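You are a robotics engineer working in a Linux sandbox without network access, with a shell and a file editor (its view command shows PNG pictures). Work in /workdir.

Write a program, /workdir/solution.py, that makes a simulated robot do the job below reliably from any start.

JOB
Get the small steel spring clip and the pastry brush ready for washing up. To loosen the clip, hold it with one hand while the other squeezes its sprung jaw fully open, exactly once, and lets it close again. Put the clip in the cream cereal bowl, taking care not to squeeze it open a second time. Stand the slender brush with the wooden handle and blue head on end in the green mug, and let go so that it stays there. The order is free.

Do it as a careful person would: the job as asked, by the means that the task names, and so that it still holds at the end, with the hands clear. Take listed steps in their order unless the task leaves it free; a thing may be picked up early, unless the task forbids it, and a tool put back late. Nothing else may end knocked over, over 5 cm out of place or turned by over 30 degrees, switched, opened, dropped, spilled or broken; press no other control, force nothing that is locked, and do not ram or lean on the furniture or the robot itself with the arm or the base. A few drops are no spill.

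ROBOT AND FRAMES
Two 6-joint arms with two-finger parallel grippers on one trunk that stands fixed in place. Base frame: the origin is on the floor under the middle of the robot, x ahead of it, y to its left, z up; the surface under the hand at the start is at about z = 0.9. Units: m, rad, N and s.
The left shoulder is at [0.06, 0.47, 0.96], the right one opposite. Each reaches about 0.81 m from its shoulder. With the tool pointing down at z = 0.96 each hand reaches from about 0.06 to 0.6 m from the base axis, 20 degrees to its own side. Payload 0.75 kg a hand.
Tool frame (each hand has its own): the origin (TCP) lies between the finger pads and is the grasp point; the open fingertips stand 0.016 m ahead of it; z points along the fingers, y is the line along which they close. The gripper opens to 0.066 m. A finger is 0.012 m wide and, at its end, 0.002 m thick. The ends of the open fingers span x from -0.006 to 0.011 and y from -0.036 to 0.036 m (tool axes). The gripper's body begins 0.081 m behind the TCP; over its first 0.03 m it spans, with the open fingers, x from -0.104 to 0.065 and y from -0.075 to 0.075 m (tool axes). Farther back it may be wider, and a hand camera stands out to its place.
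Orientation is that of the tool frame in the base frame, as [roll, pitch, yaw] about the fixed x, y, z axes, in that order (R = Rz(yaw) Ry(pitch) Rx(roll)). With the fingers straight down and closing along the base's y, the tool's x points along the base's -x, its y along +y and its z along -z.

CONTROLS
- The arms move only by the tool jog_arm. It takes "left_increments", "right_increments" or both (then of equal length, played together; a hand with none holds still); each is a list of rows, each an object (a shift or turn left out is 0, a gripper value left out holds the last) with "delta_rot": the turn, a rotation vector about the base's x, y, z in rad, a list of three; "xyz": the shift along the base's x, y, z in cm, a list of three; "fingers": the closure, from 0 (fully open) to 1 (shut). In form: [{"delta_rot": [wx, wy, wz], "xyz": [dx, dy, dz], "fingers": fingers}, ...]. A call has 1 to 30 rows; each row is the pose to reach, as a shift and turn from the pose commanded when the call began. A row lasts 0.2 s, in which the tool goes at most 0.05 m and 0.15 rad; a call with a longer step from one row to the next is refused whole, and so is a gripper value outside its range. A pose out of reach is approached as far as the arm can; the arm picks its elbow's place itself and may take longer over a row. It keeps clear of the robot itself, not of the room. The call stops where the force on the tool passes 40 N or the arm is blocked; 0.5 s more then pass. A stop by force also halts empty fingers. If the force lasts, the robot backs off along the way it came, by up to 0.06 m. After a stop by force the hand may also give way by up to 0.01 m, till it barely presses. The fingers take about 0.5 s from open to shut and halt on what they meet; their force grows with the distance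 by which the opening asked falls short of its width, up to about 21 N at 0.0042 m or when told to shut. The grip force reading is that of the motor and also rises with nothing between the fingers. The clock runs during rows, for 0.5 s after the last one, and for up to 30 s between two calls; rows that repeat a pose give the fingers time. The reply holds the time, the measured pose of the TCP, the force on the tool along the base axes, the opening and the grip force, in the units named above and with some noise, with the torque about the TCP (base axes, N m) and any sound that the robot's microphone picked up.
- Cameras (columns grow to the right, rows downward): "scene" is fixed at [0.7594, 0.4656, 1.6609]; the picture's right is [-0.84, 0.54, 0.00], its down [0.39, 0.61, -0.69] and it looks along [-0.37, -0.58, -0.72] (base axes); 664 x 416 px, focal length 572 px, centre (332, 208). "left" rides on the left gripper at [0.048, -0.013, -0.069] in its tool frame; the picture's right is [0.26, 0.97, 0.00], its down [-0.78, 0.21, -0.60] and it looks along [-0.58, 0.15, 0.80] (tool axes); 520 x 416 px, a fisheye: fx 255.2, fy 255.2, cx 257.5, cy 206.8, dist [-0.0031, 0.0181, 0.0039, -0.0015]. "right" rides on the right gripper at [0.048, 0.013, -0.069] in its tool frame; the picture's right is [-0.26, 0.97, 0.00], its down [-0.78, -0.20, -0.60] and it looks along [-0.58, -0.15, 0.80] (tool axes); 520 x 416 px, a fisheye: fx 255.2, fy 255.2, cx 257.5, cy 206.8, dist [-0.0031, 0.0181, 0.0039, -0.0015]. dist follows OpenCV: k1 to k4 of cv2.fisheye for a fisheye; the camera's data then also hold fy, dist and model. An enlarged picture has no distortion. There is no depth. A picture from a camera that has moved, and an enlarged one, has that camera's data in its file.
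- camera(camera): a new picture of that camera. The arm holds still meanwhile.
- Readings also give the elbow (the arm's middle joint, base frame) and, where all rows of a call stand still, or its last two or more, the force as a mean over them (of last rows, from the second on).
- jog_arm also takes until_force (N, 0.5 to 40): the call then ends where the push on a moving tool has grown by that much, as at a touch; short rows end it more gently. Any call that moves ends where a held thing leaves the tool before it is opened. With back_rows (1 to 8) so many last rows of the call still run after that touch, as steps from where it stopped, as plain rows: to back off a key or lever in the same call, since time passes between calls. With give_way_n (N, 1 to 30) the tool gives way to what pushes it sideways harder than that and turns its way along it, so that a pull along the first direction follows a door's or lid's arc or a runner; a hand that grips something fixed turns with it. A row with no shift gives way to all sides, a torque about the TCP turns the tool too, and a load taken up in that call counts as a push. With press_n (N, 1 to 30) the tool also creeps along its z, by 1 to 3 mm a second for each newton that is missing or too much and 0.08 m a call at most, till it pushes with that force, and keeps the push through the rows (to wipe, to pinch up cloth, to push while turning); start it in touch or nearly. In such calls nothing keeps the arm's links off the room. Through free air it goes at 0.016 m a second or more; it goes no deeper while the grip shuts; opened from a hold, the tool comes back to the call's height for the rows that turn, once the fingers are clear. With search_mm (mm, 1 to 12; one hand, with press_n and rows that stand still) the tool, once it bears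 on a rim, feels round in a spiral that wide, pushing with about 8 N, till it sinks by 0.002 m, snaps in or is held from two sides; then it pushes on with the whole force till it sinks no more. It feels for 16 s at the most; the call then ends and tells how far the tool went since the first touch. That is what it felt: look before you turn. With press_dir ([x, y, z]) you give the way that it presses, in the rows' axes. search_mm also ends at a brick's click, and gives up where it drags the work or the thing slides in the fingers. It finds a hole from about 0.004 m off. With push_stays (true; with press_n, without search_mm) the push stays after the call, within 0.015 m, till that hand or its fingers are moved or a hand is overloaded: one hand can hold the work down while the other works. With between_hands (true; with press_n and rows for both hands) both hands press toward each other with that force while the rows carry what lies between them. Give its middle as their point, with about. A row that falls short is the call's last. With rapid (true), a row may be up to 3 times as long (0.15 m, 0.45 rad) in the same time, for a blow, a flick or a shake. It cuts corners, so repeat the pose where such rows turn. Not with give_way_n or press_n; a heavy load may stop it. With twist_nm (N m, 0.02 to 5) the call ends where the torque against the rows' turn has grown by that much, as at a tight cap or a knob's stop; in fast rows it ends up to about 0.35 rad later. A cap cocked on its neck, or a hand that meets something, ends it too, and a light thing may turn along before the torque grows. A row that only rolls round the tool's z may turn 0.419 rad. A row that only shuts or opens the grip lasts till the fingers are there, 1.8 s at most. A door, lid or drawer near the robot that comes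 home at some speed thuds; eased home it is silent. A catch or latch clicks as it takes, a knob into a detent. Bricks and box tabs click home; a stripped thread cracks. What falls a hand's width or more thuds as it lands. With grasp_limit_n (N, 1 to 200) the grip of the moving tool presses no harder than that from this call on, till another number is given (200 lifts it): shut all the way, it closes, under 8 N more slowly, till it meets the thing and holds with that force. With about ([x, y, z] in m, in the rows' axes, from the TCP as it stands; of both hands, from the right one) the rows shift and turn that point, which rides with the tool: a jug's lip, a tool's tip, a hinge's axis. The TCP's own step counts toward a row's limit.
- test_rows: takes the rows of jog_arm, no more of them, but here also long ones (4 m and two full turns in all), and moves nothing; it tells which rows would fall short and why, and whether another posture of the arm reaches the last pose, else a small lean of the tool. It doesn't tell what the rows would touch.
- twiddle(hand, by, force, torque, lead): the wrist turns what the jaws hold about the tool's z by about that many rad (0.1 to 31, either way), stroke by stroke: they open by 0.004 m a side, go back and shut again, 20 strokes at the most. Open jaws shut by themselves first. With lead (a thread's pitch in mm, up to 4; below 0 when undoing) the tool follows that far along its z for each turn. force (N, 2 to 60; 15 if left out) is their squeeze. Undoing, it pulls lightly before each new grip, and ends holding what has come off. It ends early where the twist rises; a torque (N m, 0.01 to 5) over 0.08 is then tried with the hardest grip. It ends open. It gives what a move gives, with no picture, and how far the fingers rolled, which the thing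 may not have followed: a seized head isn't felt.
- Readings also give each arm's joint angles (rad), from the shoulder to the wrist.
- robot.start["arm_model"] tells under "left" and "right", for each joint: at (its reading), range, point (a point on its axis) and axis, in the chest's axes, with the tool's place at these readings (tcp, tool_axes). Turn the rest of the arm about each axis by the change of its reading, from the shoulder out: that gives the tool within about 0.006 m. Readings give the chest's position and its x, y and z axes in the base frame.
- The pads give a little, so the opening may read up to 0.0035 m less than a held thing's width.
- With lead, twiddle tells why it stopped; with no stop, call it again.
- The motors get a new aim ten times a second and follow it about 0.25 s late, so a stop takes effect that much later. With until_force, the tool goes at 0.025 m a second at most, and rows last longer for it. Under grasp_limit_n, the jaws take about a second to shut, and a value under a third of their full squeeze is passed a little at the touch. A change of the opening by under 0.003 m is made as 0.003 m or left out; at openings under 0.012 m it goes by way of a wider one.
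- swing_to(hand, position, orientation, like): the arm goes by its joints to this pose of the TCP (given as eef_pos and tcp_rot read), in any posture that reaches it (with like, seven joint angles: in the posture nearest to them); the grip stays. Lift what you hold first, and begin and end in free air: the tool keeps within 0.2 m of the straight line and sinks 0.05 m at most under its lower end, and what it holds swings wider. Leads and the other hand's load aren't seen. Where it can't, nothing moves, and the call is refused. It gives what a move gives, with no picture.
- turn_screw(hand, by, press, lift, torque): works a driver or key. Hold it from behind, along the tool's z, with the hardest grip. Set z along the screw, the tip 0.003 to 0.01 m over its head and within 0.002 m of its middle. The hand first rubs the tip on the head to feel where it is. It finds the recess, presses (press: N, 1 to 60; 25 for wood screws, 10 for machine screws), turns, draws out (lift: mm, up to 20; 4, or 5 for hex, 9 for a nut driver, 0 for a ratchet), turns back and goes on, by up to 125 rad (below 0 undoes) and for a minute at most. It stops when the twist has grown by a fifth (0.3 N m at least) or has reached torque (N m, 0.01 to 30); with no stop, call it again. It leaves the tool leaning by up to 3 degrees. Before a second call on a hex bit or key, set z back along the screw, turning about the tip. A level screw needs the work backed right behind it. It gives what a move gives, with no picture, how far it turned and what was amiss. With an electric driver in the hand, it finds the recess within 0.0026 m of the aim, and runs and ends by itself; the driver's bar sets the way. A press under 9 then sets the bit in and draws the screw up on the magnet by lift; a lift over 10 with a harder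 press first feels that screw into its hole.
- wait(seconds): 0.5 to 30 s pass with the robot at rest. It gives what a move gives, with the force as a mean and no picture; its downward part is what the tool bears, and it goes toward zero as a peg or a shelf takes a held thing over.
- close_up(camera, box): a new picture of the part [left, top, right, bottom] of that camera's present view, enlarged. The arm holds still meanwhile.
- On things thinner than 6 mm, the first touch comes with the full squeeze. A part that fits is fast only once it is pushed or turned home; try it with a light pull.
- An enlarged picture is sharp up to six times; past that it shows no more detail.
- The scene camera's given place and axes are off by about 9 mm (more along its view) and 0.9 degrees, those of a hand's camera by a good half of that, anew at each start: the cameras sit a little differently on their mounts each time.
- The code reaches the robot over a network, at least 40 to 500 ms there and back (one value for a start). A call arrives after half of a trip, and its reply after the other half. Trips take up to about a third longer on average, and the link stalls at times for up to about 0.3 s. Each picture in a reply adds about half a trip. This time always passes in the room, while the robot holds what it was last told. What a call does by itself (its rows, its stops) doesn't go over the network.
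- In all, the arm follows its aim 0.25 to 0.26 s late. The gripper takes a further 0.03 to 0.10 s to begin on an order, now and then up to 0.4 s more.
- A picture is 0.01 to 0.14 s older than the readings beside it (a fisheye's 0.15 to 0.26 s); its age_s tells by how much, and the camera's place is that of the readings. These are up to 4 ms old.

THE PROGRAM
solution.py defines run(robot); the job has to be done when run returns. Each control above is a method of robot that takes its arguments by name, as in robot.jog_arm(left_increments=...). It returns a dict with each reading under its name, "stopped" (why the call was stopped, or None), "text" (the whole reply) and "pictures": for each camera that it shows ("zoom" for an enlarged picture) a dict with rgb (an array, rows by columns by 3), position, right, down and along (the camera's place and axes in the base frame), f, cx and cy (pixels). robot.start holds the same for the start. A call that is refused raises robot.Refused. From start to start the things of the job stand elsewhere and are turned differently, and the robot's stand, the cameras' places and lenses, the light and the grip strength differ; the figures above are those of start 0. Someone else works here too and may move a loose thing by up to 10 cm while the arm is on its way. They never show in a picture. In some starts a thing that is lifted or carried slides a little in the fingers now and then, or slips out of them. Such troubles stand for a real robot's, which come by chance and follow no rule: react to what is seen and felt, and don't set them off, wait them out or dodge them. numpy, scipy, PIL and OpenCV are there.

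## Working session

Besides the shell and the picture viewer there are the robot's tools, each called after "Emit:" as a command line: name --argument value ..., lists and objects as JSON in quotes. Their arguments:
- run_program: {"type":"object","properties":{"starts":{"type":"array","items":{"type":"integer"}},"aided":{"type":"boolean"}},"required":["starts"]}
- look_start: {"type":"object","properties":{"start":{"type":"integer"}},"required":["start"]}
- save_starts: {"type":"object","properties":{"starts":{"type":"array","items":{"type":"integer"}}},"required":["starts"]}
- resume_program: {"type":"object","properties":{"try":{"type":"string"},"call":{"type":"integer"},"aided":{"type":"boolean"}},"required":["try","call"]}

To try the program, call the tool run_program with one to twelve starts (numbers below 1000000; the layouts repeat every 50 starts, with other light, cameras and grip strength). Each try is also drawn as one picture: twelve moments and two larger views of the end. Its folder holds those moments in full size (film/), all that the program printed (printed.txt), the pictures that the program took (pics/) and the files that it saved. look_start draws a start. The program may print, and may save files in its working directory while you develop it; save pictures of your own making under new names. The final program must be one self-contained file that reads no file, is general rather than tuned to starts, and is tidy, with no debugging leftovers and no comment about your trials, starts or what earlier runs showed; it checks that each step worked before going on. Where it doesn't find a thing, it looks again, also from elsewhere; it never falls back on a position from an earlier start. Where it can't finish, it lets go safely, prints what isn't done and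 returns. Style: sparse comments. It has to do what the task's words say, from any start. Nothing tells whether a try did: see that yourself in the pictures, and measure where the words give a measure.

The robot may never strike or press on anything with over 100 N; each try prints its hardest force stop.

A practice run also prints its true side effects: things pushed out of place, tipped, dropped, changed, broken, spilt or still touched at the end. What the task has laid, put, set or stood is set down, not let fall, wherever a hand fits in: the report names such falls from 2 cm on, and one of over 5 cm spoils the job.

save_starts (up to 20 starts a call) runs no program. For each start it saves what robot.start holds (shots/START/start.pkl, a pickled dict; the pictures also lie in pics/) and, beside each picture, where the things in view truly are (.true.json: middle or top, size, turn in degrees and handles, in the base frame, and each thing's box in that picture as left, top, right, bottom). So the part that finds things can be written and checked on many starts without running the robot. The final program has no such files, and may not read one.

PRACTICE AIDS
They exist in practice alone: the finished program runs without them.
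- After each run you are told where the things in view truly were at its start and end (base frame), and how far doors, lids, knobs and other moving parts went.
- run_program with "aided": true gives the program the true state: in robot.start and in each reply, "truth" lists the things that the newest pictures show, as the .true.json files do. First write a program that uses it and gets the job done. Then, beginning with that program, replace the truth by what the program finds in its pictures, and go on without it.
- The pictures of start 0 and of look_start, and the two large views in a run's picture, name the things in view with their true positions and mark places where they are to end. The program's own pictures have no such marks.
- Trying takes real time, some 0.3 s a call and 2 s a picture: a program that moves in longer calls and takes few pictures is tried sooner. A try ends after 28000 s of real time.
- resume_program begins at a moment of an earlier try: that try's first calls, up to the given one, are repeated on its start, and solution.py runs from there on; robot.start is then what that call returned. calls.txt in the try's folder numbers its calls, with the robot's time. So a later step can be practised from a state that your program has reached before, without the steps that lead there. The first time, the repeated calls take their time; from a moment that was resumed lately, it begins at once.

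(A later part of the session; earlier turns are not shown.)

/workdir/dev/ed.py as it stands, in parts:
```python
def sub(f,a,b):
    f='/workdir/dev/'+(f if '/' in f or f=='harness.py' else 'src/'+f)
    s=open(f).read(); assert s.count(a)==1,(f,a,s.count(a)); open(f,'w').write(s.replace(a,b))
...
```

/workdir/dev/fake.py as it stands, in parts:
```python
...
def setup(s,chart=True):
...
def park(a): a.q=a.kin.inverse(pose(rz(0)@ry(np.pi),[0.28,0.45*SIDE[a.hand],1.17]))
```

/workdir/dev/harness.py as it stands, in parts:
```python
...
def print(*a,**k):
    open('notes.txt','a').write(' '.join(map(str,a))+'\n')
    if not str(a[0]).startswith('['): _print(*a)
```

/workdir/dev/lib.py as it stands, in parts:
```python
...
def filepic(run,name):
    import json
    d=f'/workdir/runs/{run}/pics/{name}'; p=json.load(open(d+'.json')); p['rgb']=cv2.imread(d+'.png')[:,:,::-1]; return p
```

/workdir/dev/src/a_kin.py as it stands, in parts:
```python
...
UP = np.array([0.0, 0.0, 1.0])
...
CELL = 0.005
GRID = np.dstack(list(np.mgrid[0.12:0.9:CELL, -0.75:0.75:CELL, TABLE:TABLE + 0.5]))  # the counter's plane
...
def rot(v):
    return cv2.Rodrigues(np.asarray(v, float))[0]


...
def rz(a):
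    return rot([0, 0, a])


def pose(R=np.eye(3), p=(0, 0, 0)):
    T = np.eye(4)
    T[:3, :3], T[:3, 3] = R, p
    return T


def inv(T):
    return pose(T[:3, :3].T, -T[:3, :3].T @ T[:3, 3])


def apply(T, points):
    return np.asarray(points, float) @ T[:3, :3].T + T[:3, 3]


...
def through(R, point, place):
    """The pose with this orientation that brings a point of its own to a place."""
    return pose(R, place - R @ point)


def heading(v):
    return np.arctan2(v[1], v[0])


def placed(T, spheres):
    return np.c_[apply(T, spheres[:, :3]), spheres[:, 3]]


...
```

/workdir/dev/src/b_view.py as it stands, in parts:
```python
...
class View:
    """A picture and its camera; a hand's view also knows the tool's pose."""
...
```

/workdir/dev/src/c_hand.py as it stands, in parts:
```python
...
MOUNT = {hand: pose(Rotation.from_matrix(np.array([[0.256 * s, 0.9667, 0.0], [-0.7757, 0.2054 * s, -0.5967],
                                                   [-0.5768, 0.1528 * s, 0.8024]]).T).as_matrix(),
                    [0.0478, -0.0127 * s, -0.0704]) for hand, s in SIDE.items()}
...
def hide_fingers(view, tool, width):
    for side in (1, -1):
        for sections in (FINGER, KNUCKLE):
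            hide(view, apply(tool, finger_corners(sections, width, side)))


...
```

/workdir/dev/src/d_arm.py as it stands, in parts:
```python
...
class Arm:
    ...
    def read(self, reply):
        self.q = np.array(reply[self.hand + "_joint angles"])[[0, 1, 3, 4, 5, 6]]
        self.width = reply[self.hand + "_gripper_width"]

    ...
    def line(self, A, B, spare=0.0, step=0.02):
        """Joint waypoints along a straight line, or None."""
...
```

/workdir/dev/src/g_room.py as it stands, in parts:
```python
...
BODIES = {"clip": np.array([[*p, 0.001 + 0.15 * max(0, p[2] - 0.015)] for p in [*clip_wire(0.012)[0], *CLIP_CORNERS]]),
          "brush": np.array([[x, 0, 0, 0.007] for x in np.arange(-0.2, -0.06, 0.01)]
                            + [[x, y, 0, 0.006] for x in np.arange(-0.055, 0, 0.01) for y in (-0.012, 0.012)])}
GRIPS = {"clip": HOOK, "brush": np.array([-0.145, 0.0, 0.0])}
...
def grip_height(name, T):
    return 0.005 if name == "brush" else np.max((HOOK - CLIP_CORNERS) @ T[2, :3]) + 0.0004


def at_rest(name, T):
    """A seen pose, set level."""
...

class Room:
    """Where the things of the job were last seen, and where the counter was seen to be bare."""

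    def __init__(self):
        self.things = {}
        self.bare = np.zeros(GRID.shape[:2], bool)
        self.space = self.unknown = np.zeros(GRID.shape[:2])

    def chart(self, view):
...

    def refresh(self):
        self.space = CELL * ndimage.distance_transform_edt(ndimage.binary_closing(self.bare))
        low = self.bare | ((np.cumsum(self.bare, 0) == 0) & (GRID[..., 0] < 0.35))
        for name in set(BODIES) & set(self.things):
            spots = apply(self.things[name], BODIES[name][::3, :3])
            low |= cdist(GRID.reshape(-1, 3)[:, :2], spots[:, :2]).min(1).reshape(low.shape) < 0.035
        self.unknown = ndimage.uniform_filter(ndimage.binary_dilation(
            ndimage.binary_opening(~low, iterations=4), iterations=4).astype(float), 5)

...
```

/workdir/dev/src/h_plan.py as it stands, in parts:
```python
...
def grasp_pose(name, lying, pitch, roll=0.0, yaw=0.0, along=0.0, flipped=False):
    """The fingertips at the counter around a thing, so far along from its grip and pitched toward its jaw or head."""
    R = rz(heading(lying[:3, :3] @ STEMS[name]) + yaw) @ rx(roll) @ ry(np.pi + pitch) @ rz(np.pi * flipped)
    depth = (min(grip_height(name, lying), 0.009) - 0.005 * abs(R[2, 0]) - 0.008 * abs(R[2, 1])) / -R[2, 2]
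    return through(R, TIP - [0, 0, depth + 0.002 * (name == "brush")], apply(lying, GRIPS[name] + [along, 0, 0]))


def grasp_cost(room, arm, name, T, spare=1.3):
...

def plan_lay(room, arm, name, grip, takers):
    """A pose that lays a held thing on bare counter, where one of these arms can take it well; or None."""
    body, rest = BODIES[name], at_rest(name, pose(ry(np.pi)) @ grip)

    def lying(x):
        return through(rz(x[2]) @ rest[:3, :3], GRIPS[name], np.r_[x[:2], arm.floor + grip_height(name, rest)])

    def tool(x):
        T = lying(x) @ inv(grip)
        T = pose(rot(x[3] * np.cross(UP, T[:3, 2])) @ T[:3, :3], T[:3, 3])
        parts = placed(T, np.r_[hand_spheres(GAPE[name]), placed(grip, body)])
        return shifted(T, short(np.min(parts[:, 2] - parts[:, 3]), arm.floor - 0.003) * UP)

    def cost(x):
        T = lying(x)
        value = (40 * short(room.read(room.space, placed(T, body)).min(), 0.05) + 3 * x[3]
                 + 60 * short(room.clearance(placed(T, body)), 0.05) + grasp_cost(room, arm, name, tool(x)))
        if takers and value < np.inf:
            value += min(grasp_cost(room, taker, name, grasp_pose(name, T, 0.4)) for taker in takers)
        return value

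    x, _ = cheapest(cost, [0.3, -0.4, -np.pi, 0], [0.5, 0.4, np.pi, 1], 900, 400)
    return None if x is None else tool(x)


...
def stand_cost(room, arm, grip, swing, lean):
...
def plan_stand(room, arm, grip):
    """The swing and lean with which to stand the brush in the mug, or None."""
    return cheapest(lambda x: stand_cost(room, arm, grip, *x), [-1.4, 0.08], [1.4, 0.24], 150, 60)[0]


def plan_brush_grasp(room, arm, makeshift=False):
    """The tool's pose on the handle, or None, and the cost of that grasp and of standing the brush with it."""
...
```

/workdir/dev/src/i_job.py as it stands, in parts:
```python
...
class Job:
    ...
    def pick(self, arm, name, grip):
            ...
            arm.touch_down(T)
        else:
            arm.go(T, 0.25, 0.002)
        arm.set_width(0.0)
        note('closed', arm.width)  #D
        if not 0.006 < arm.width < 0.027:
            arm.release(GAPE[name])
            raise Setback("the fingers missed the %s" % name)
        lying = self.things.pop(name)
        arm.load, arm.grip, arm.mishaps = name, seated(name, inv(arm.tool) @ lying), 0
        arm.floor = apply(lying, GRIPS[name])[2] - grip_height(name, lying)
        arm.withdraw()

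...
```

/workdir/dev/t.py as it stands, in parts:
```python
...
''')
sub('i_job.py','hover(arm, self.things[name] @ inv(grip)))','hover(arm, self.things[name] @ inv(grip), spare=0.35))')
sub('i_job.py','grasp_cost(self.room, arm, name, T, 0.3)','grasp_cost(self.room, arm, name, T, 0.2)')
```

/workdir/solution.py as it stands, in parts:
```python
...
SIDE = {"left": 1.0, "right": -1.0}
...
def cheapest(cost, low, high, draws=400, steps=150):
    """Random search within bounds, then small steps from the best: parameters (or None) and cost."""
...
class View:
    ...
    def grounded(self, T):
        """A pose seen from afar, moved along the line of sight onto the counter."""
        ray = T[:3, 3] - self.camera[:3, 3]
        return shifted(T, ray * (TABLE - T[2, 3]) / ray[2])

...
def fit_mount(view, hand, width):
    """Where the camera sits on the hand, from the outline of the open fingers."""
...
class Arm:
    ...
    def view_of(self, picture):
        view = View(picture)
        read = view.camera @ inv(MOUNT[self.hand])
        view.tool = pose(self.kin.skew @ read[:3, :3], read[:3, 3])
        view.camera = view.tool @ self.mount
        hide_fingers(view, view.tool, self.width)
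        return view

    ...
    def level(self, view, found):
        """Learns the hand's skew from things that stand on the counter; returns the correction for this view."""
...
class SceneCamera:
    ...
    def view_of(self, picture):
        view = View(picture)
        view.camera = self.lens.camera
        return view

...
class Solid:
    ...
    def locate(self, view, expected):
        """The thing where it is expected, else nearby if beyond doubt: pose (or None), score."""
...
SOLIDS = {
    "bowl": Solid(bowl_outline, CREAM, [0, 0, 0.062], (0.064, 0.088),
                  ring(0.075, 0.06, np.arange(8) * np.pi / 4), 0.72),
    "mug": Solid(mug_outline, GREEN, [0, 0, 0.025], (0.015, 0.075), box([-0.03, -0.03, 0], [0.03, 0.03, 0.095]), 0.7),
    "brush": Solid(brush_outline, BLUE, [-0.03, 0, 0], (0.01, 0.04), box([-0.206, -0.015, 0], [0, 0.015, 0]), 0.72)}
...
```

View /workdir/dev/v.png

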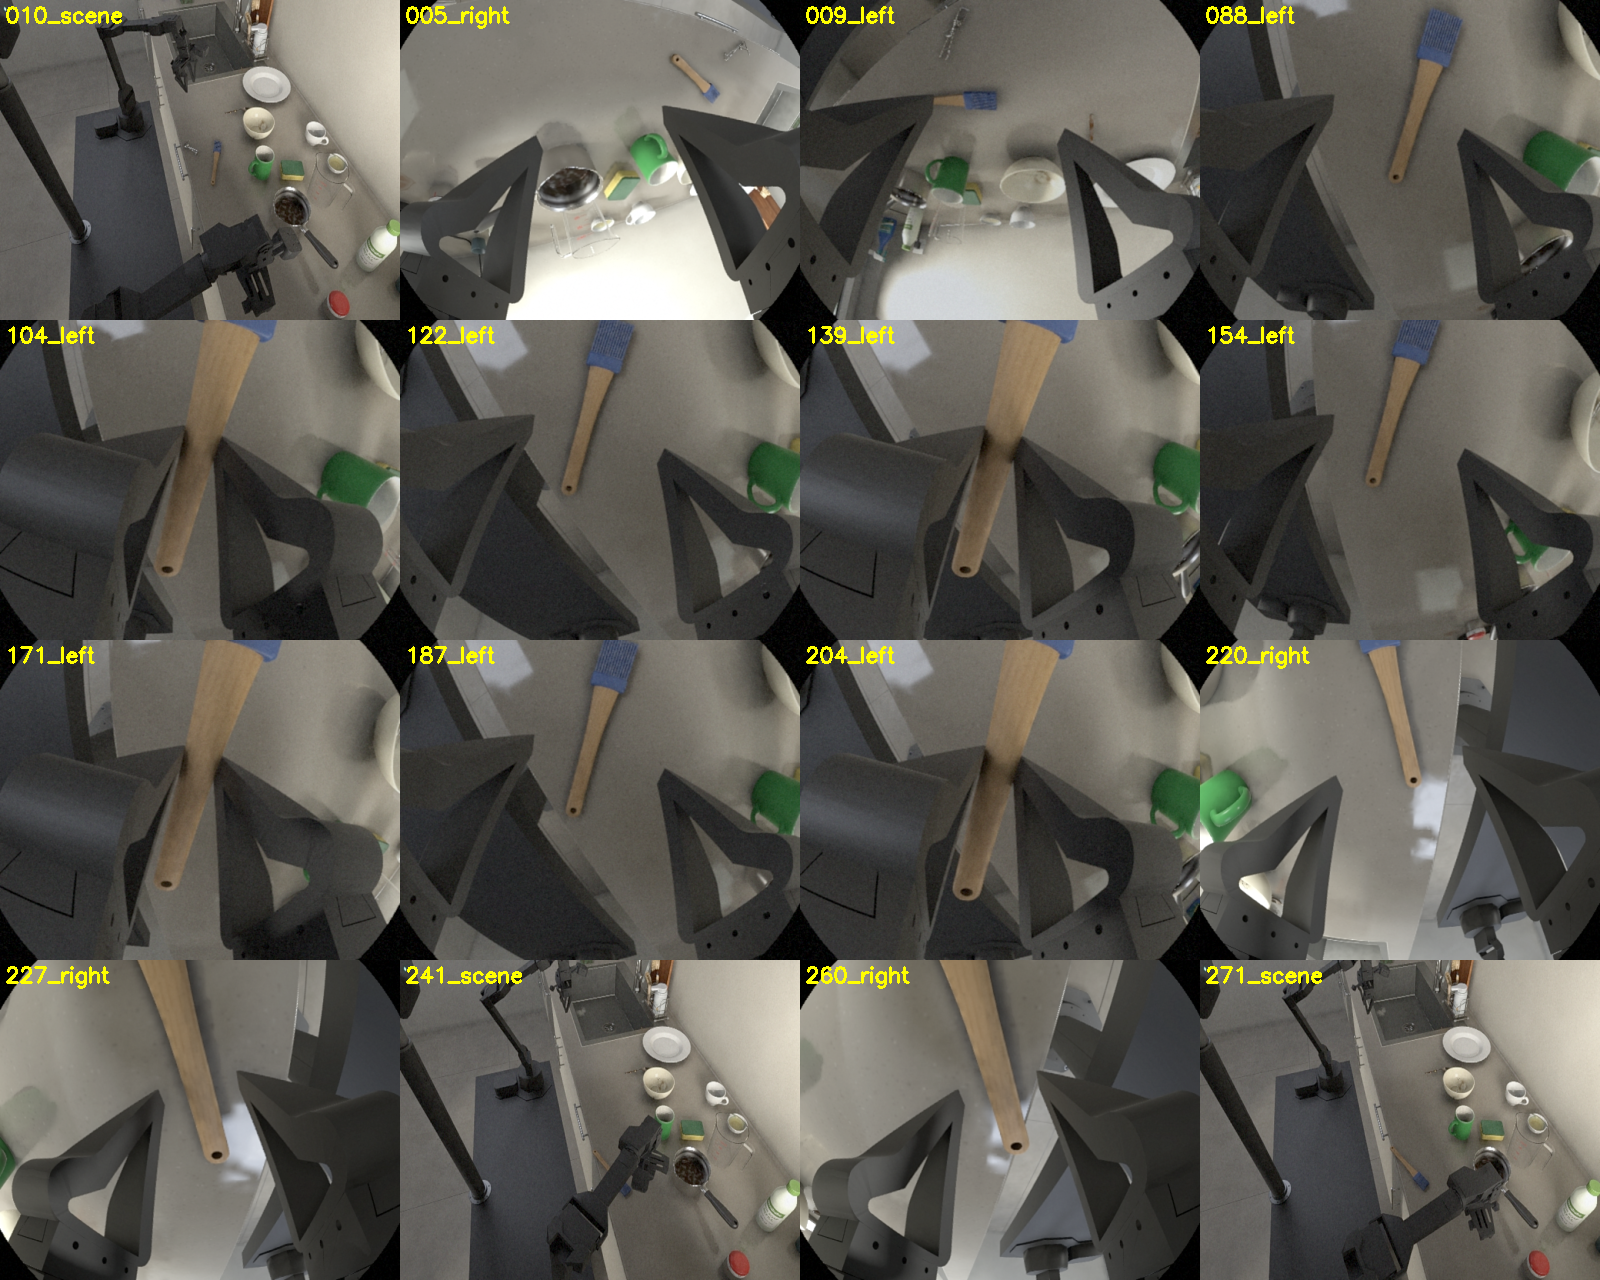

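```bash
cd /workdir/dev && cat fake.py; cat > t36.py <<'E'
from fake import *
A,room=setup(36)
for a in A.values(): park(a)
print({k:v[:3,3] for k,v in room.things.items()})
run='025_start5636'
room.bare[:]=False
room.things['mug']=pose(p=[0.587,-0.025,0.9]); room.things['bowl']=pose(p=[0.653,0.164,0.9])
for n in ('005_right','009_left','010_scene'):
    v=View(filepic(run,n))
    if 'scene' not in n:
        h=n[4:]; v.tool=v.camera@inv(MOUNT[h]); hide_fingers(v,v.tool,0.066)
    room.chart(v)
room.things.pop('clip',None); room.refresh()
cv2.imwrite('v.png',cv2.resize(np.dstack([room.bare*255.,room.unknown*255,room.space*2000]).astype(np.uint8),None,fx=4,fy=4))
for it in range(5):
    C=room.things['brush']; print('brush',apply(C,GRIPS['brush']),np.degrees(heading(C[:3,0])))
    for h,a in A.items():
        T,c=plan_brush_grasp(room,a)
        s=''
        if T is not None:
            g=inv(T)@C; st=plan_stand(room,a,g); s='grasp %.2f stand %.2f'%(grasp_cost(room,a,'brush',T),stand_cost(room,a,g,*st))+str(g[:3,0])
        print('  ',h,'%.2f'%c,s,'nominal %.2f'%grasp_cost(room,a,'brush',grasp_pose('brush',C,0.4)),'dist %.3f'%np.linalg.norm(room.things['mug'][:3,3]-a.kin.shoulder))
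    T,c,a=min((plan_brush_grasp(room,a,True)+(a,) for a in A.values()),key=lambda f:f[1])
    g=inv(T)@room.things.pop('brush')
    L=plan_lay(room,a,'brush',g,[A['right']]); room.things['brush']=at_rest('brush',L@g); room.refresh()
E
export OMP_NUM_THREADS=1 OPENBLAS_NUM_THREADS=1; python t36.py
```

```text
from evall import *
import lib
class Fake:
    def __init__(s,n): s.start=start(n)
def clip_pose(tr):
    j=tr['clip jaw']; v=unit(j['axis']); return pose(np.c_[np.cross(v,UP),v,UP],[*j['pivot'][:2],0.9])
def setup(s,chart=True):
    r=Fake(s); M=pickle.load(open('mounts.pkl','rb')); cal=Arm.calibrate; Arm.calibrate=lambda *a:None
    A={h:Arm(r,h) for h in SIDE}; Arm.calibrate=cal
    A['left'].other,A['right'].other=A['right'],A['left']
    tr=truth(s); room=Room(); room.things={k:at_rest(k,T) for k,T in tposes(tr).items()}
    if 'clip jaw' in tr: room.things['clip']=at_rest('clip',clip_pose(tr))
    if chart:
        for v in sviews(s).values(): room.chart(v)
    return A,room
def park(a): a.q=a.kin.inverse(pose(rz(0)@ry(np.pi),[0.28,0.45*SIDE[a.hand],1.17]))
{'bowl': array([0.65, 0.16, 0.9 ]), 'mug': array([ 0.59, -0.02,  0.9 ]), 'brush': array([0.45, 0.17, 0.91]), 'clip': array([0.3 , 0.19, 0.9 ])}
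brush [0.39 0.04 0.91] 64.0
   left inf  nominal inf dist 0.725
   right inf  nominal inf dist 0.692
brush [ 0.33 -0.03  0.91] -48.13209622619947
   left inf  nominal 0.55 dist 0.725
   right 1.29 grasp 0.31 stand 0.07[-1.    0.    0.08] nominal 0.56 dist 0.692
brush [ 0.35 -0.19  0.91] 66.90420960123362
   left inf  nominal inf dist 0.725
   right 0.85 grasp 0.00 stand 0.08[-1.    0.    0.06] nominal 0.02 dist 0.692
brush [ 0.34 -0.11  0.91] -78.91105594788887
   left inf  nominal 0.03 dist 0.725
   right 0.58 grasp 0.00 stand 0.22[ 1.    0.   -0.01] nominal 0.01 dist 0.692
brush [ 0.34 -0.15  0.91] -88.23693046604302
   left inf  nominal inf dist 0.725
   right 0.51 grasp 0.00 stand 0.24[1.   0.   0.04] nominal 0.01 dist 0.692
```

View /workdir/dev/v.png

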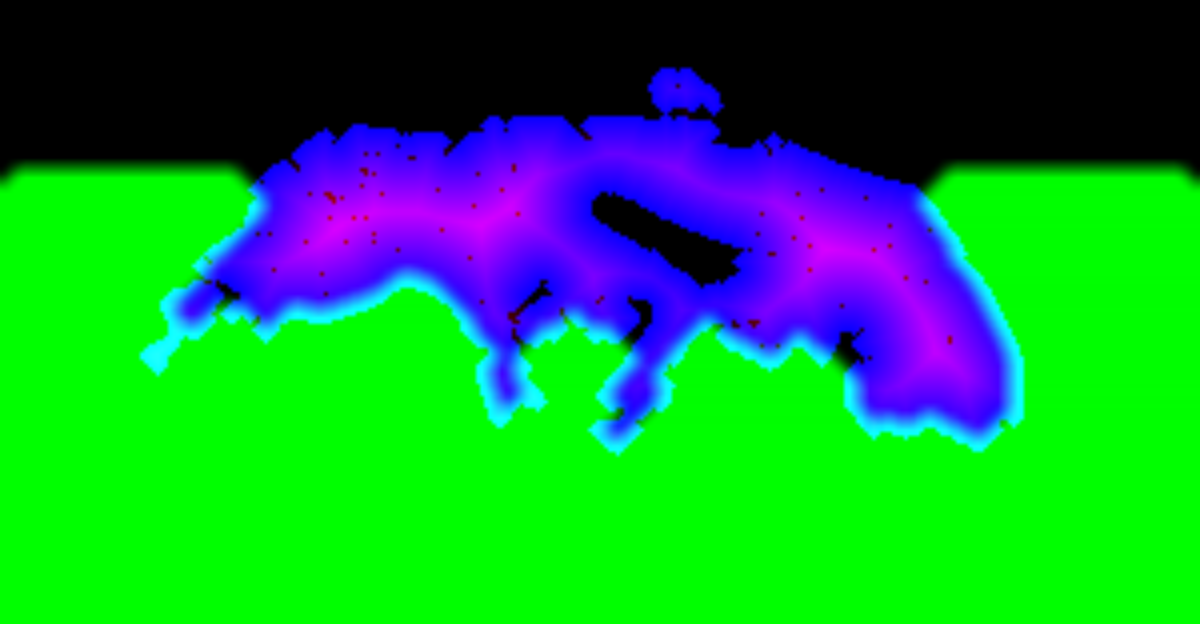

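```bash
cd /workdir/dev && cp ../solution.py final_024.py && rm -rf src_bak6 && cp -r src src_bak6 && cat > t36b.py <<'E'
from fake import *
A,room=setup(36)
for a in A.values(): park(a)
run='025_start5636'
room.things.pop('clip',None); room.refresh()
def prospect(room,arm):
    def cost(x):
        return stand_cost(room,arm,inv(grasp_pose('brush',np.eye(4),x[0],flipped=x[1]>0)),x[2],0.2)+0.7*abs(x[0]-0.4)
    return cheapest(cost,[-0.5,-1,-1.4],[0.6,1,1.4])
for dx in (-0.02,0,0.02):
  for dy in (-0.02,0,0.02,0.04):
    room.things['mug']=pose(p=[0.587+dx,-0.025+dy,0.9])
    print(dx,dy,[(h,'%.3f'%np.linalg.norm(room.things['mug'][:3,3]-a.kin.shoulder),prospect(room,a)) for h,a in A.items()])
# where the run's own pictures put the mug and the brush
M={h:fit_mount(View(filepic(run,'000_'+h)),h,0.0659)[0] for h in SIDE}
for n in '010_scene 005_right 009_left 014_left 088_left 122_left 154_left 187_left 220_right'.split():
    v=View(filepic(run,n))
    if 'scene' not in n:
        h=n[4:]; a=A[h]; a.mount=M[h]; a.width=0.066; v=a.view_of(filepic(run,n))
    f={k:SOLIDS[k].locate(v,None if k=='brush' else pose(p={'mug':[0.587,-0.025,0.9],'bowl':[0.653,0.164,0.9]}[k]))[0] for k in SOLIDS}
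    f={k:T for k,T in f.items() if T is not None}
    if n in('005_right','009_left'):
        c=a.level(v,f); f={k:c@T for k,T in f.items()}
    g={k:at_rest(k,v.grounded(T)) for k,T in f.items()}
    print(n,{k:(np.round(apply(T,GRIPS['brush'] if k=='brush' else [0,0,0])[:2]*1000),round(np.degrees(heading(T[:3,0])))) for k,T in g.items()},
      [round(np.linalg.norm(g['mug'][:3,3]-a.kin.shoulder),3) for a in A.values()] if 'mug' in g else '')
print([a.kin.shoulder for a in A.values()])
E
export OMP_NUM_THREADS=1 OPENBLAS_NUM_THREADS=1; python t36b.py
```

```text
-0.02 -0.02 [('left', '0.725', (None, inf)), ('right', '0.664', (array([ 0.19, -0.4 ,  0.33]), np.float64(0.186157758448399)))]
-0.02 0 [('left', '0.711', (array([-0.12, -0.63, -0.31]), np.float64(1.7376346860807248))), ('right', '0.677', (array([ 0.11,  0.43, -0.4 ]), np.float64(0.2384066895197276)))]
-0.02 0.02 [('left', '0.697', (array([-0.  , -0.78, -0.29]), np.float64(0.7671354795448107))), ('right', '0.690', (array([ 0.07,  0.93, -0.31]), np.float64(0.38881668735755415)))]
-0.02 0.04 [('left', '0.684', (array([ 0.06, -0.53,  0.36]), np.float64(0.3364376292401696))), ('right', '0.704', (array([-0.02,  0.63, -0.27]), np.float64(1.179308116373857)))]
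0 -0.02 [('left', '0.739', (None, inf)), ('right', '0.680', (array([ 0.08, -0.3 ,  0.37]), np.float64(0.29531919132006557)))]
0 0 [('left', '0.725', (None, inf)), ('right', '0.692', (array([ 0.03, -0.94,  0.3 ]), np.float64(0.5246596996618589)))]
0 0.02 [('left', '0.712', (array([-0.12, -0.89,  0.29]), np.float64(1.7655072552111093))), ('right', '0.705', (array([-0.05, -0.38,  0.28]), np.float64(1.2339486100288326)))]
0 0.04 [('left', '0.699', (array([-0.02,  0.98,  0.36]), np.float64(1.1147260934582706))), ('right', '0.719', (None, inf))]
0.02 -0.02 [('left', '0.754', (None, inf)), ('right', '0.695', (array([ 0.02, -0.85, -0.28]), np.float64(0.5863941085051623)))]
0.02 0 [('left', '0.740', (None, inf)), ('right', '0.708', (array([-0.07, -0.9 , -0.28]), np.float64(1.3976955765567047)))]
0.02 0.02 [('left', '0.727', (None, inf)), ('right', '0.720', (None, inf))]
0.02 0.04 [('left', '0.714', (array([-0.14, -0.84,  0.3 ]), np.float64(1.9379833941845224))), ('right', '0.733', (None, inf))]
010_scene {'bowl': (array([645., 150.]), 0), 'mug': (array([577., -36.]), 0), 'brush': (array([382.,  30.]), 64)} [np.float64(0.726), np.float64(0.678)]
005_right {'mug': (array([598., -36.]), 0), 'brush': (array([407.,  46.]), 62)} [np.float64(0.741), np.float64(0.694)]
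009_left {'bowl': (array([655., 147.]), 0), 'mug': (array([586., -48.]), 0)} [np.float64(0.741), np.float64(0.677)]
014_left {'mug': (array([575., -31.]), 0), 'brush': (array([382.,  35.]), 63)} [np.float64(0.721), np.float64(0.679)]
088_left {'mug': (array([575., -31.]), 0), 'brush': (array([381.,  35.]), 62)} [np.float64(0.721), np.float64(0.679)]
122_left {'mug': (array([574., -30.]), 0), 'brush': (array([330., 130.]), 46)} [np.float64(0.719), np.float64(0.679)]
154_left {'bowl': (array([640., 154.]), 0), 'brush': (array([345., 112.]), 72)} 
187_left {'mug': (array([574., -28.]), 0), 'brush': (array([329., 134.]), 48)} [np.float64(0.718), np.float64(0.68)]
220_right {'mug': (array([590., -37.]), 0)} [np.float64(0.736), np.float64(0.687)]
[array([0.06, 0.47, 0.96]), array([ 0.06, -0.47,  0.96])]
```

```bash
cd /workdir/dev && cat > t36c.py <<'E'
from fake import *
A,room=setup(36)
for a in A.values(): park(a)
room.things.pop('clip',None); room.refresh()
room.things['mug']=pose(p=[0.58,-0.033,0.9]); a=A['right']
for x,y,h in ((330,130,46),(345,112,72),(329,134,48)):
    C=room.things['brush']=through(rz(np.radians(h)),GRIPS['brush'],np.array([x,y,905])/1000)
    print(x,y,h,'plan',plan_brush_grasp(room,a)[1])
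    for p in (0.5,0.4,0.3,0.2,0.1,0):
        T=grasp_pose('brush',C,p); st=plan_stand(room,a,inv(T)@C)
        print('   pitch',p,'grasp %.2f'%grasp_cost(room,a,'brush',T),'stand',st)
E
export OMP_NUM_THREADS=1 OPENBLAS_NUM_THREADS=1; python t36c.py; cat tplan.py; cat ed.py; cat build.py; for r in ../runs/02[45]_*; do echo $r $(wc -l < $r/calls.txt); done
```

```text
330 130 46 plan inf
   pitch 0.5 grasp 0.01 stand None
   pitch 0.4 grasp inf stand None
   pitch 0.3 grasp inf stand [-0.28  0.09]
   pitch 0.2 grasp inf stand [-0.41  0.11]
   pitch 0.1 grasp inf stand [0.43 0.16]
   pitch 0 grasp inf stand [0.39 0.23]
345 112 72 plan inf
   pitch 0.5 grasp 0.07 stand None
   pitch 0.4 grasp 0.10 stand None
   pitch 0.3 grasp inf stand [0.28 0.09]
   pitch 0.2 grasp inf stand [-0.38  0.12]
   pitch 0.1 grasp inf stand [-0.42  0.16]
   pitch 0 grasp inf stand [0.38 0.23]
329 134 48 plan inf
   pitch 0.5 grasp 0.01 stand None
   pitch 0.4 grasp inf stand None
   pitch 0.3 grasp inf stand [-0.27  0.09]
   pitch 0.2 grasp inf stand [0.45 0.08]
   pitch 0.1 grasp inf stand [0.42 0.16]
   pitch 0 grasp inf stand [-0.36  0.24]
from fake import *
for s in range(int(sys.argv[1]),int(sys.argv[2])):
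    A,room=setup(s); 
    for a in A.values(): park(a)
    out='%2d '%s
    if 'clip' not in room.things or 'bowl' not in room.things: print(s,'missing',list(room.things)); continue
    C=room.things['clip']; out+='yaw %4d '%np.degrees(heading(C[:3,0]))
    for h,a in A.items():
        t0=time.time(); T,c=plan_clip_grasp(room,a,C,True); t1=time.time(); out+='| %s g %.1f (%.1fs) '%(h[0],c,t1-t0)
        if T is None:
            T,c=plan_clip_grasp(room,a,C,False); out+='any %.1f '%c; continue
        grip=inv(T)@C; D,c=plan_drop(room,a,grip); t2=time.time(); out+='drop %.1f h%s (%.1fs) '%(c,'-' if D is None else int(1e3*(apply(D@grip,CLIP_MIDDLE)[2]-0.9)),t2-t1)
        a.load,a.grip='clip',grip; m=plan_meeting(room,a); a.load=None; out+='meet %s (%.1fs)'%(None if m is None else (m[1],m[0][:3,3]),time.time()-t2)
    print(out,flush=True)
def sub(f,a,b):
    f='/workdir/dev/'+(f if '/' in f or f=='harness.py' else 'src/'+f)
    s=open(f).read(); assert s.count(a)==1,(f,a,s.count(a)); open(f,'w').write(s.replace(a,b))
def block(f,a,b,new):
    f='/workdir/dev/src/'+f; s=open(f).read(); assert s.count(a)==1,(f,a,s.count(a)); i=s.index(a); j=len(s) if b is None else s.index(b,i+1); open(f,'w').write(s[:i]+new+s[j:])
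import glob,sys
src=''.join(open(f).read() for f in sorted(glob.glob('/workdir/dev/src/*.py')))
if len(sys.argv)>1 and sys.argv[1]=='final':
    src=''.join(l for l in src.splitlines(True) if not l.rstrip().endswith('#D'))
else: src+=''.join(open('/workdir/dev/'+f).read() for f in sys.argv[1:])+open('/workdir/dev/harness.py').read()
compile(src,'solution.py','exec'); open('/workdir/solution.py','w').write(src); print(len(src.splitlines()),'lines')
../runs/024_start5000 109
../runs/024_start5051 112
../runs/024_start5108 113
../runs/024_start5162 124
../runs/024_start5215 150
../runs/024_start5269 110
../runs/024_start5326 142
../runs/024_start5379 109
../runs/024_start5430 129
../runs/024_start5481 142
../runs/024_start5532 112
../runs/024_start5585 115
../runs/025_start5636 275
../runs/025_start5687 124
../runs/025_start5738 105
../runs/025_start5789 110
../runs/025_start5840 109
../runs/025_start5891 114
../runs/025_start5942 110
../runs/025_start5993 154
../runs/025_start6044 155
../runs/025_start6095 110
../runs/025_start6146 113
../runs/025_start6197 120
```

```bash
cd /workdir/dev && grep -n "def plan_lay" -A 24 src/*.py | cut -d: -f1 | head -1; cat > e1.py <<'E'
from ed import *
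import glob,os
f=[os.path.basename(p) for p in glob.glob('src/*.py') if 'def plan_lay' in open(p).read()][0]
sub(f,'''    def cost(x):
        T = lying(x)
''','''    def prospect(taker, T):
        """A leaning grasp must be possible, and an upright one with reach to spare should be."""
        value = grasp_cost(room, taker, name, grasp_pose(name, T, 0.4))
        if value < np.inf:
            value += min(1.0, 0.3 * grasp_cost(room, taker, name, grasp_pose(name, T, 0.0), 2.5))
        return value

    def cost(x):
        T = lying(x)
''')
sub(f,'''min(grasp_cost(room, taker, name, grasp_pose(name, T, 0.4)) for taker in takers)''','min(prospect(taker, T) for taker in takers)')
E
python e1.py; cat > tl.py <<'E'
from fake import *
import re,ast
from multiprocessing import Pool
src=open('final_024.py').read()
fn=[n for n in ast.parse(src).body if getattr(n,'name','')=='plan_lay'][0]
g=dict(plan_lay.__globals__); exec(ast.get_source_segment(src,fn),g); OLD=g['plan_lay']; NEW=plan_lay
def reaching(A,room,name,reach):
    d=[np.linalg.norm(room.things[name][:3,3]-a.kin.shoulder) for a in A]
    return [a for a,x in zip(A,d) if x<=max(reach,min(d))]
def sim(A,room,name,C,lay,rng):
    room.things[name]=C; room.refresh(); sp=1
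    for n in range(6):
        C=room.things[name]; plan=plan_brush_grasp if name=='brush' else plan_clip_grasp
        takers=reaching(A,room,'mug',0) if name=='brush' else reaching(A,room,'bowl',0.77)
        if min(plan(room,a)[1] for a in (A if name=='brush' else takers))<3: return n,sp
        T,c,a=min((plan(room,a,True)+(a,) for a in A),key=lambda f:f[1])
        if T is None: return 'X',sp
        gr=inv(T)@room.things.pop(name); L=lay(room,a,name,gr,takers)
        if L is None: return 'L',sp
        P=at_rest(name,L@gr); sp=min(sp,room.read(room.space,placed(P,BODIES[name])).min())
        room.things[name]=through(rz(rng.normal(0,0.06))@P[:3,:3],GRIPS[name],apply(P,GRIPS[name])*[1,1,0]+[*rng.normal(0,0.008,2),0.9+grip_height(name,P)]); room.refresh()
    return 6,sp
def one(s):
    A,room=setup(s); A=list(A.values())
    for a in A: park(a)
    if len(room.things)<4: return '%d missing'%s
    base=dict(room.things); out='%2d'%s
    for name in ('clip','brush'):
        out+=' '+name
        for turn in (0,2.1,4.2):
            C=base[name]; mid=BODIES[name][:,:3].mean(0); C=through(rz(turn)@C[:3,:3],mid,apply(C,mid)); res=[]
            for lay in (OLD,NEW):
                room.things=dict(base)
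                if name=='brush': room.things.pop('clip')
                res.append(sim(A,room,name,C,lay,np.random.default_rng(s)))
                if res[0][0]==0: break
            out+=' ['+' '.join('%s'%n+('/%d'%(sp*1000) if sp<0.04 else '') for n,sp in res)+']'
    return out
if __name__=='__main__':
    with Pool() as p:
        for o in p.imap(one,range(50)): print(o,flush=True)
E
export OMP_NUM_THREADS=1 OPENBLAS_NUM_THREADS=1; nproc; time timeout 560 python tl.py
```

```text
src/h_plan.py
1
 0 clip [0] [0] [0] brush [0] [0] [0]
 1 clip [0] [0] [0] brush [0] [0] [0]
 2 clip [0] [0] [0] brush [0] [0] [0]
 3 clip [0] [0] [0] brush [0] [0] [0]
 4 clip [0] [0] [0] brush [0] [1 1] [0]
 5 clip [0] [0] [0] brush [0] [0] [1/20 1/33]
 6 clip [0] [0] [0] brush [0] [0] [0]
 7 clip [0] [0] [0] brush [0] [0] [0]
 8 clip [0] [0] [0] brush [0] [0] [0]
 9 clip [0] [0] [0] brush [0] [0] [0]
10 clip [0] [0] [0] brush [0] [0] [0]
11 clip [0] [0] [0] brush [0] [0] [0]
12 clip [0] [0] [0] brush [0] [0] [0]
13 clip [0] [0] [0] brush [0] [0] [0]
14 clip [0] [1 1] [1 1] brush [0] [0] [0]
15 clip [1 1] [1 1] [0] brush [0] [0] [1 1]
16 clip [0] [0] [0] brush [0] [0] [0]
17 clip [0] [0] [0] brush [0] [0] [0]
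18 clip [0] [1 1] [0] brush [0] [0] [0]
19 clip [0] [1 1] [0] brush [0] [0] [0]
20 clip [0] [1 0] [0] brush [0] [1/15 1/10] [0]
21 clip [0] [0] [0] brush [0] [0] [0]
22 clip [1 1] [1 1] [0] brush [0] [0] [1 1]
23 clip [0] [0] [0] brush [0] [0] [0]
24 clip [0] [0] [0] brush [0] [0] [0]
25 clip [0] [0] [0] brush [0] [0] [0]
real	9m20.020s
user	0m0.852s
sys	0m0.141s
```

```bash
cd /workdir/dev && cat > tl2.py <<'E'
from tl import *
tot={}
for s in (36,15,39,40,41,44,43,32,20,5):
    A,room=setup(s); A=list(A.values())
    for a in A: park(a)
    if len(room.things)<4: print(s,'missing',list(room.things)); continue
    base=dict(room.things); out='%2d'%s; rng=np.random.default_rng(s)
    for name in ('brush','clip'):
        plan=plan_brush_grasp if name=='brush' else plan_clip_grasp
        room.things=dict(base); C=base[name]
        if name=='brush': room.things.pop('clip')
        room.refresh()
        takers=reaching(A,room,'mug',0) if name=='brush' else reaching(A,room,'bowl',0)
        a=takers[0].other; T,c=plan(room,a,True)
        gr=inv(T)@C if T is not None else inv(grasp_pose(name,np.eye(4),0.2,along=0.03*(name=='brush')))
        out+='  '+name
        for tag,lay in (('old',OLD),('new',NEW)):
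            out+=' '+tag+':'
            for k in range(4 if name=='brush' else 2):
                room.things.pop(name,None); t0=time.time(); L=lay(room,a,name,gr,takers); dt=time.time()-t0
                if L is None: out+=' L'; tot.setdefault((name,tag),[]).append((0,0.05,dt)); continue
                P=at_rest(name,L@gr); sp=room.read(room.space,placed(P,BODIES[name])).min()
                room.things[name]=through(rz(rng.normal(0,0.06))@P[:3,:3],GRIPS[name],apply(P,GRIPS[name])*[1,1,0]+[*rng.normal(0,0.008,2),0.9+grip_height(name,P)])
                c=plan(room,takers[0])[1]; out+=' %.1f/%d'%(c,sp*1000); tot.setdefault((name,tag),[]).append((c<3,min(sp,0.05),dt))
    print(out,flush=True)
print({k:np.round(np.mean(v,0),3).tolist() for k,v in tot.items()})
E
export OMP_NUM_THREADS=1 OPENBLAS_NUM_THREADS=1; time timeout 570 python tl2.py
```

```text
36  brush old: inf/20 inf/22 inf/11 inf/22 new: 0.6/0 0.5/11 0.6/14 0.5/35  clip old: 0.0/10 0.0/53 new: 0.1/25 0.1/18
15  brush old: -0.1/50 -0.1/50 -0.1/50 -0.1/50 new: -0.1/50 -0.1/50 -0.1/53 -0.1/50  clip old: 0.1/50 0.0/50 new: 0.0/50 0.0/50
39 missing ['bowl', 'brush', 'clip']
40  brush old: -0.1/50 -0.1/50 -0.1/50 -0.1/50 new: -0.1/45 -0.1/46 -0.1/55 -0.1/45  clip old: 0.0/50 0.0/40 new: 0.0/40 0.0/50
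41  brush old: inf/50 inf/50 inf/50 inf/50 new: 0.2/0 0.2/0 0.2/0 0.2/40  clip old: 0.1/45 0.0/45 new: 0.1/45 0.0/44
44  brush old: inf/50 inf/50 0.3/0 inf/54 new: inf/50 inf/50 inf/50 inf/50  clip old: 0.1/44 0.0/50 new: 0.1/47 0.0/45
real	9m30.020s
user	9m29.018s
sys	0m0.747s
```

```bash
cd /workdir/dev && ls src; cat > e1.py <<'E'
from ed import *
import glob,os
R=[os.path.basename(p) for p in glob.glob('src/*.py') if 'class Room' in open(p).read()][0]
sub(R,'''    def refresh(self):
''','''    def footprint(self, name):
        spots = apply(self.things[name], BODIES[name][::3, :3])
        return cdist(GRID.reshape(-1, 3)[:, :2], spots[:, :2]).min(1).reshape(self.bare.shape) < 0.035

    def vacate(self, name):
        """Returns where a thing lay. That place is now bare, as far as bare counter surrounds it."""
        self.bare |= self.footprint(name) & ndimage.binary_closing(self.bare, iterations=9)
        self.refresh()
        return self.things.pop(name)

    def refresh(self):
''')
sub(R,'''            spots = apply(self.things[name], BODIES[name][::3, :3])
            low |= cdist(GRID.reshape(-1, 3)[:, :2], spots[:, :2]).min(1).reshape(low.shape) < 0.035
''','''            low |= self.footprint(name)
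''')
sub('i_job.py','lying = self.things.pop(name)\n','lying = self.room.vacate(name)\n')
sub('h_plan.py','rot(x[3] * np.cross(UP, T[:3, 2]))','rot(max(0, x[3]) * np.cross(UP, T[:3, 2]))')
sub('h_plan.py','0.05) + 3 * x[3]\n','0.05) + 3 * max(0, x[3])\n')
sub('h_plan.py','''    x, _ = cheapest(cost, [0.3, -0.4, -np.pi, 0], [0.5, 0.4, np.pi, 1], 900, 400)
''','''    aside = 0.2 if takers and arm not in takers else 0.4  # both arms reach only the middle
    x, _ = cheapest(cost, [0.3, -aside, -np.pi, -1], [0.5, aside, np.pi, 1], 1200, 400)
''')
E
python e1.py; cat > tl3.py <<'E'
from tl import *
import os
tot={}; ims=[]
for s,run,mug in ((36,'025_start5636',(587,-25)),(41,'025_start5891',(565,-38)),(44,'025_start6044',(582,-48)),(39,'025_start5789',(597,-90)),(8,'024_start5108',(503,-15)),(37,'025_start5687',(539,-22))):
    A,room=setup(s,False); room.things['mug']=pose(p=[mug[0]/1e3,mug[1]/1e3,0.9])
    for a in A.values(): park(a)
    for f in sorted(glob.glob(f'/workdir/runs/{run}/pics/*.png'))[4:7]:
        n=os.path.basename(f)[:-4]; p=filepic(run,n)
        if 'scene' in n: v=View(p)
        else:
            a=A[n[4:]]; a.mount=fit_mount(View(filepic(run,'000_'+a.hand)),a.hand,0.0659)[0]; v=a.view_of(p)
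            fd={k:SOLIDS[k].locate(v,room.things.get(k))[0] for k in SOLIDS}; a.level(v,{k:T for k,T in fd.items() if T is not None})
        room.chart(v)
    A=list(A.values()); out='%2d'%s; rng=np.random.default_rng(s); name='brush'; plan=plan_brush_grasp
    b0=room.bare.copy()
    if 'clip' in room.things: room.vacate('clip')
    takers=reaching(A,room,'mug',0); a=takers[0].other; T,c=plan(room,a,True); C=room.vacate(name)
    gr=inv(T)@C if T is not None else inv(grasp_pose(name,np.eye(4),0.2,along=0.03))
    im=cv2.resize(np.dstack([room.bare*255.,b0*150.,room.space*2000]).astype(np.uint8),None,fx=2.5,fy=2.5)
    for k in range(5):
        room.things.pop(name,None); t0=time.time(); L=NEW(room,a,name,gr,takers); dt=time.time()-t0
        if L is None: out+=' L'; continue
        P=at_rest(name,L@gr); sp=room.read(room.space,placed(P,BODIES[name])).min()
        e=((apply(P,[[0,0,0],[-0.2,0,0]])[:,:2]-GRID[0,0,:2])/CELL*2.5)[:,::-1].astype(int); cv2.line(im,tuple(e[0]),tuple(e[1]),(0,255,255),1); cv2.circle(im,tuple(e[0]),3,(0,255,255),-1)
        room.things[name]=through(rz(rng.normal(0,0.06))@P[:3,:3],GRIPS[name],apply(P,GRIPS[name])*[1,1,0]+[*rng.normal(0,0.008,2),0.9+grip_height(name,P)])
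        c=plan(room,takers[0])[1]; out+=' %.1f/%d(%.0fs)'%(c,sp*1000,dt)
    print(out,flush=True); ims.append(im)
cv2.imwrite('v.png',np.vstack([np.hstack(ims[i:i+2]) for i in (0,2,4)]))
E
export OMP_NUM_THREADS=1 OPENBLAS_NUM_THREADS=1; time timeout 570 python tl3.py
```

```text
a_kin.py
b_view.py
c_hand.py
d_arm.py
e_clip.py
f_solid.py
g_room.py
h_plan.py
i_job.py
36 0.8/53(8s) 0.8/50(7s) inf/66(7s) 0.4/54(6s) 0.4/69(8s)
41 0.2/50(9s) 0.2/50(8s) 0.2/50(9s) 0.2/50(7s) 0.2/55(7s)
44 inf/71(7s) inf/67(7s) inf/82(6s) 0.2/50(6s) 0.4/63(9s)
39 0.2/57(8s) 0.2/52(8s) 0.2/55(8s) 0.3/50(6s) 0.3/53(8s)
 8 -0.0/55(7s) -0.0/55(7s) -0.0/50(9s) 0.0/50(11s) -0.0/50(7s)
37 0.2/94(9s) 0.2/80(9s) 0.5/75(7s) 0.1/86(7s) 0.2/69(7s)
real	6m28.726s
user	6m16.687s
sys	0m12.095s
```

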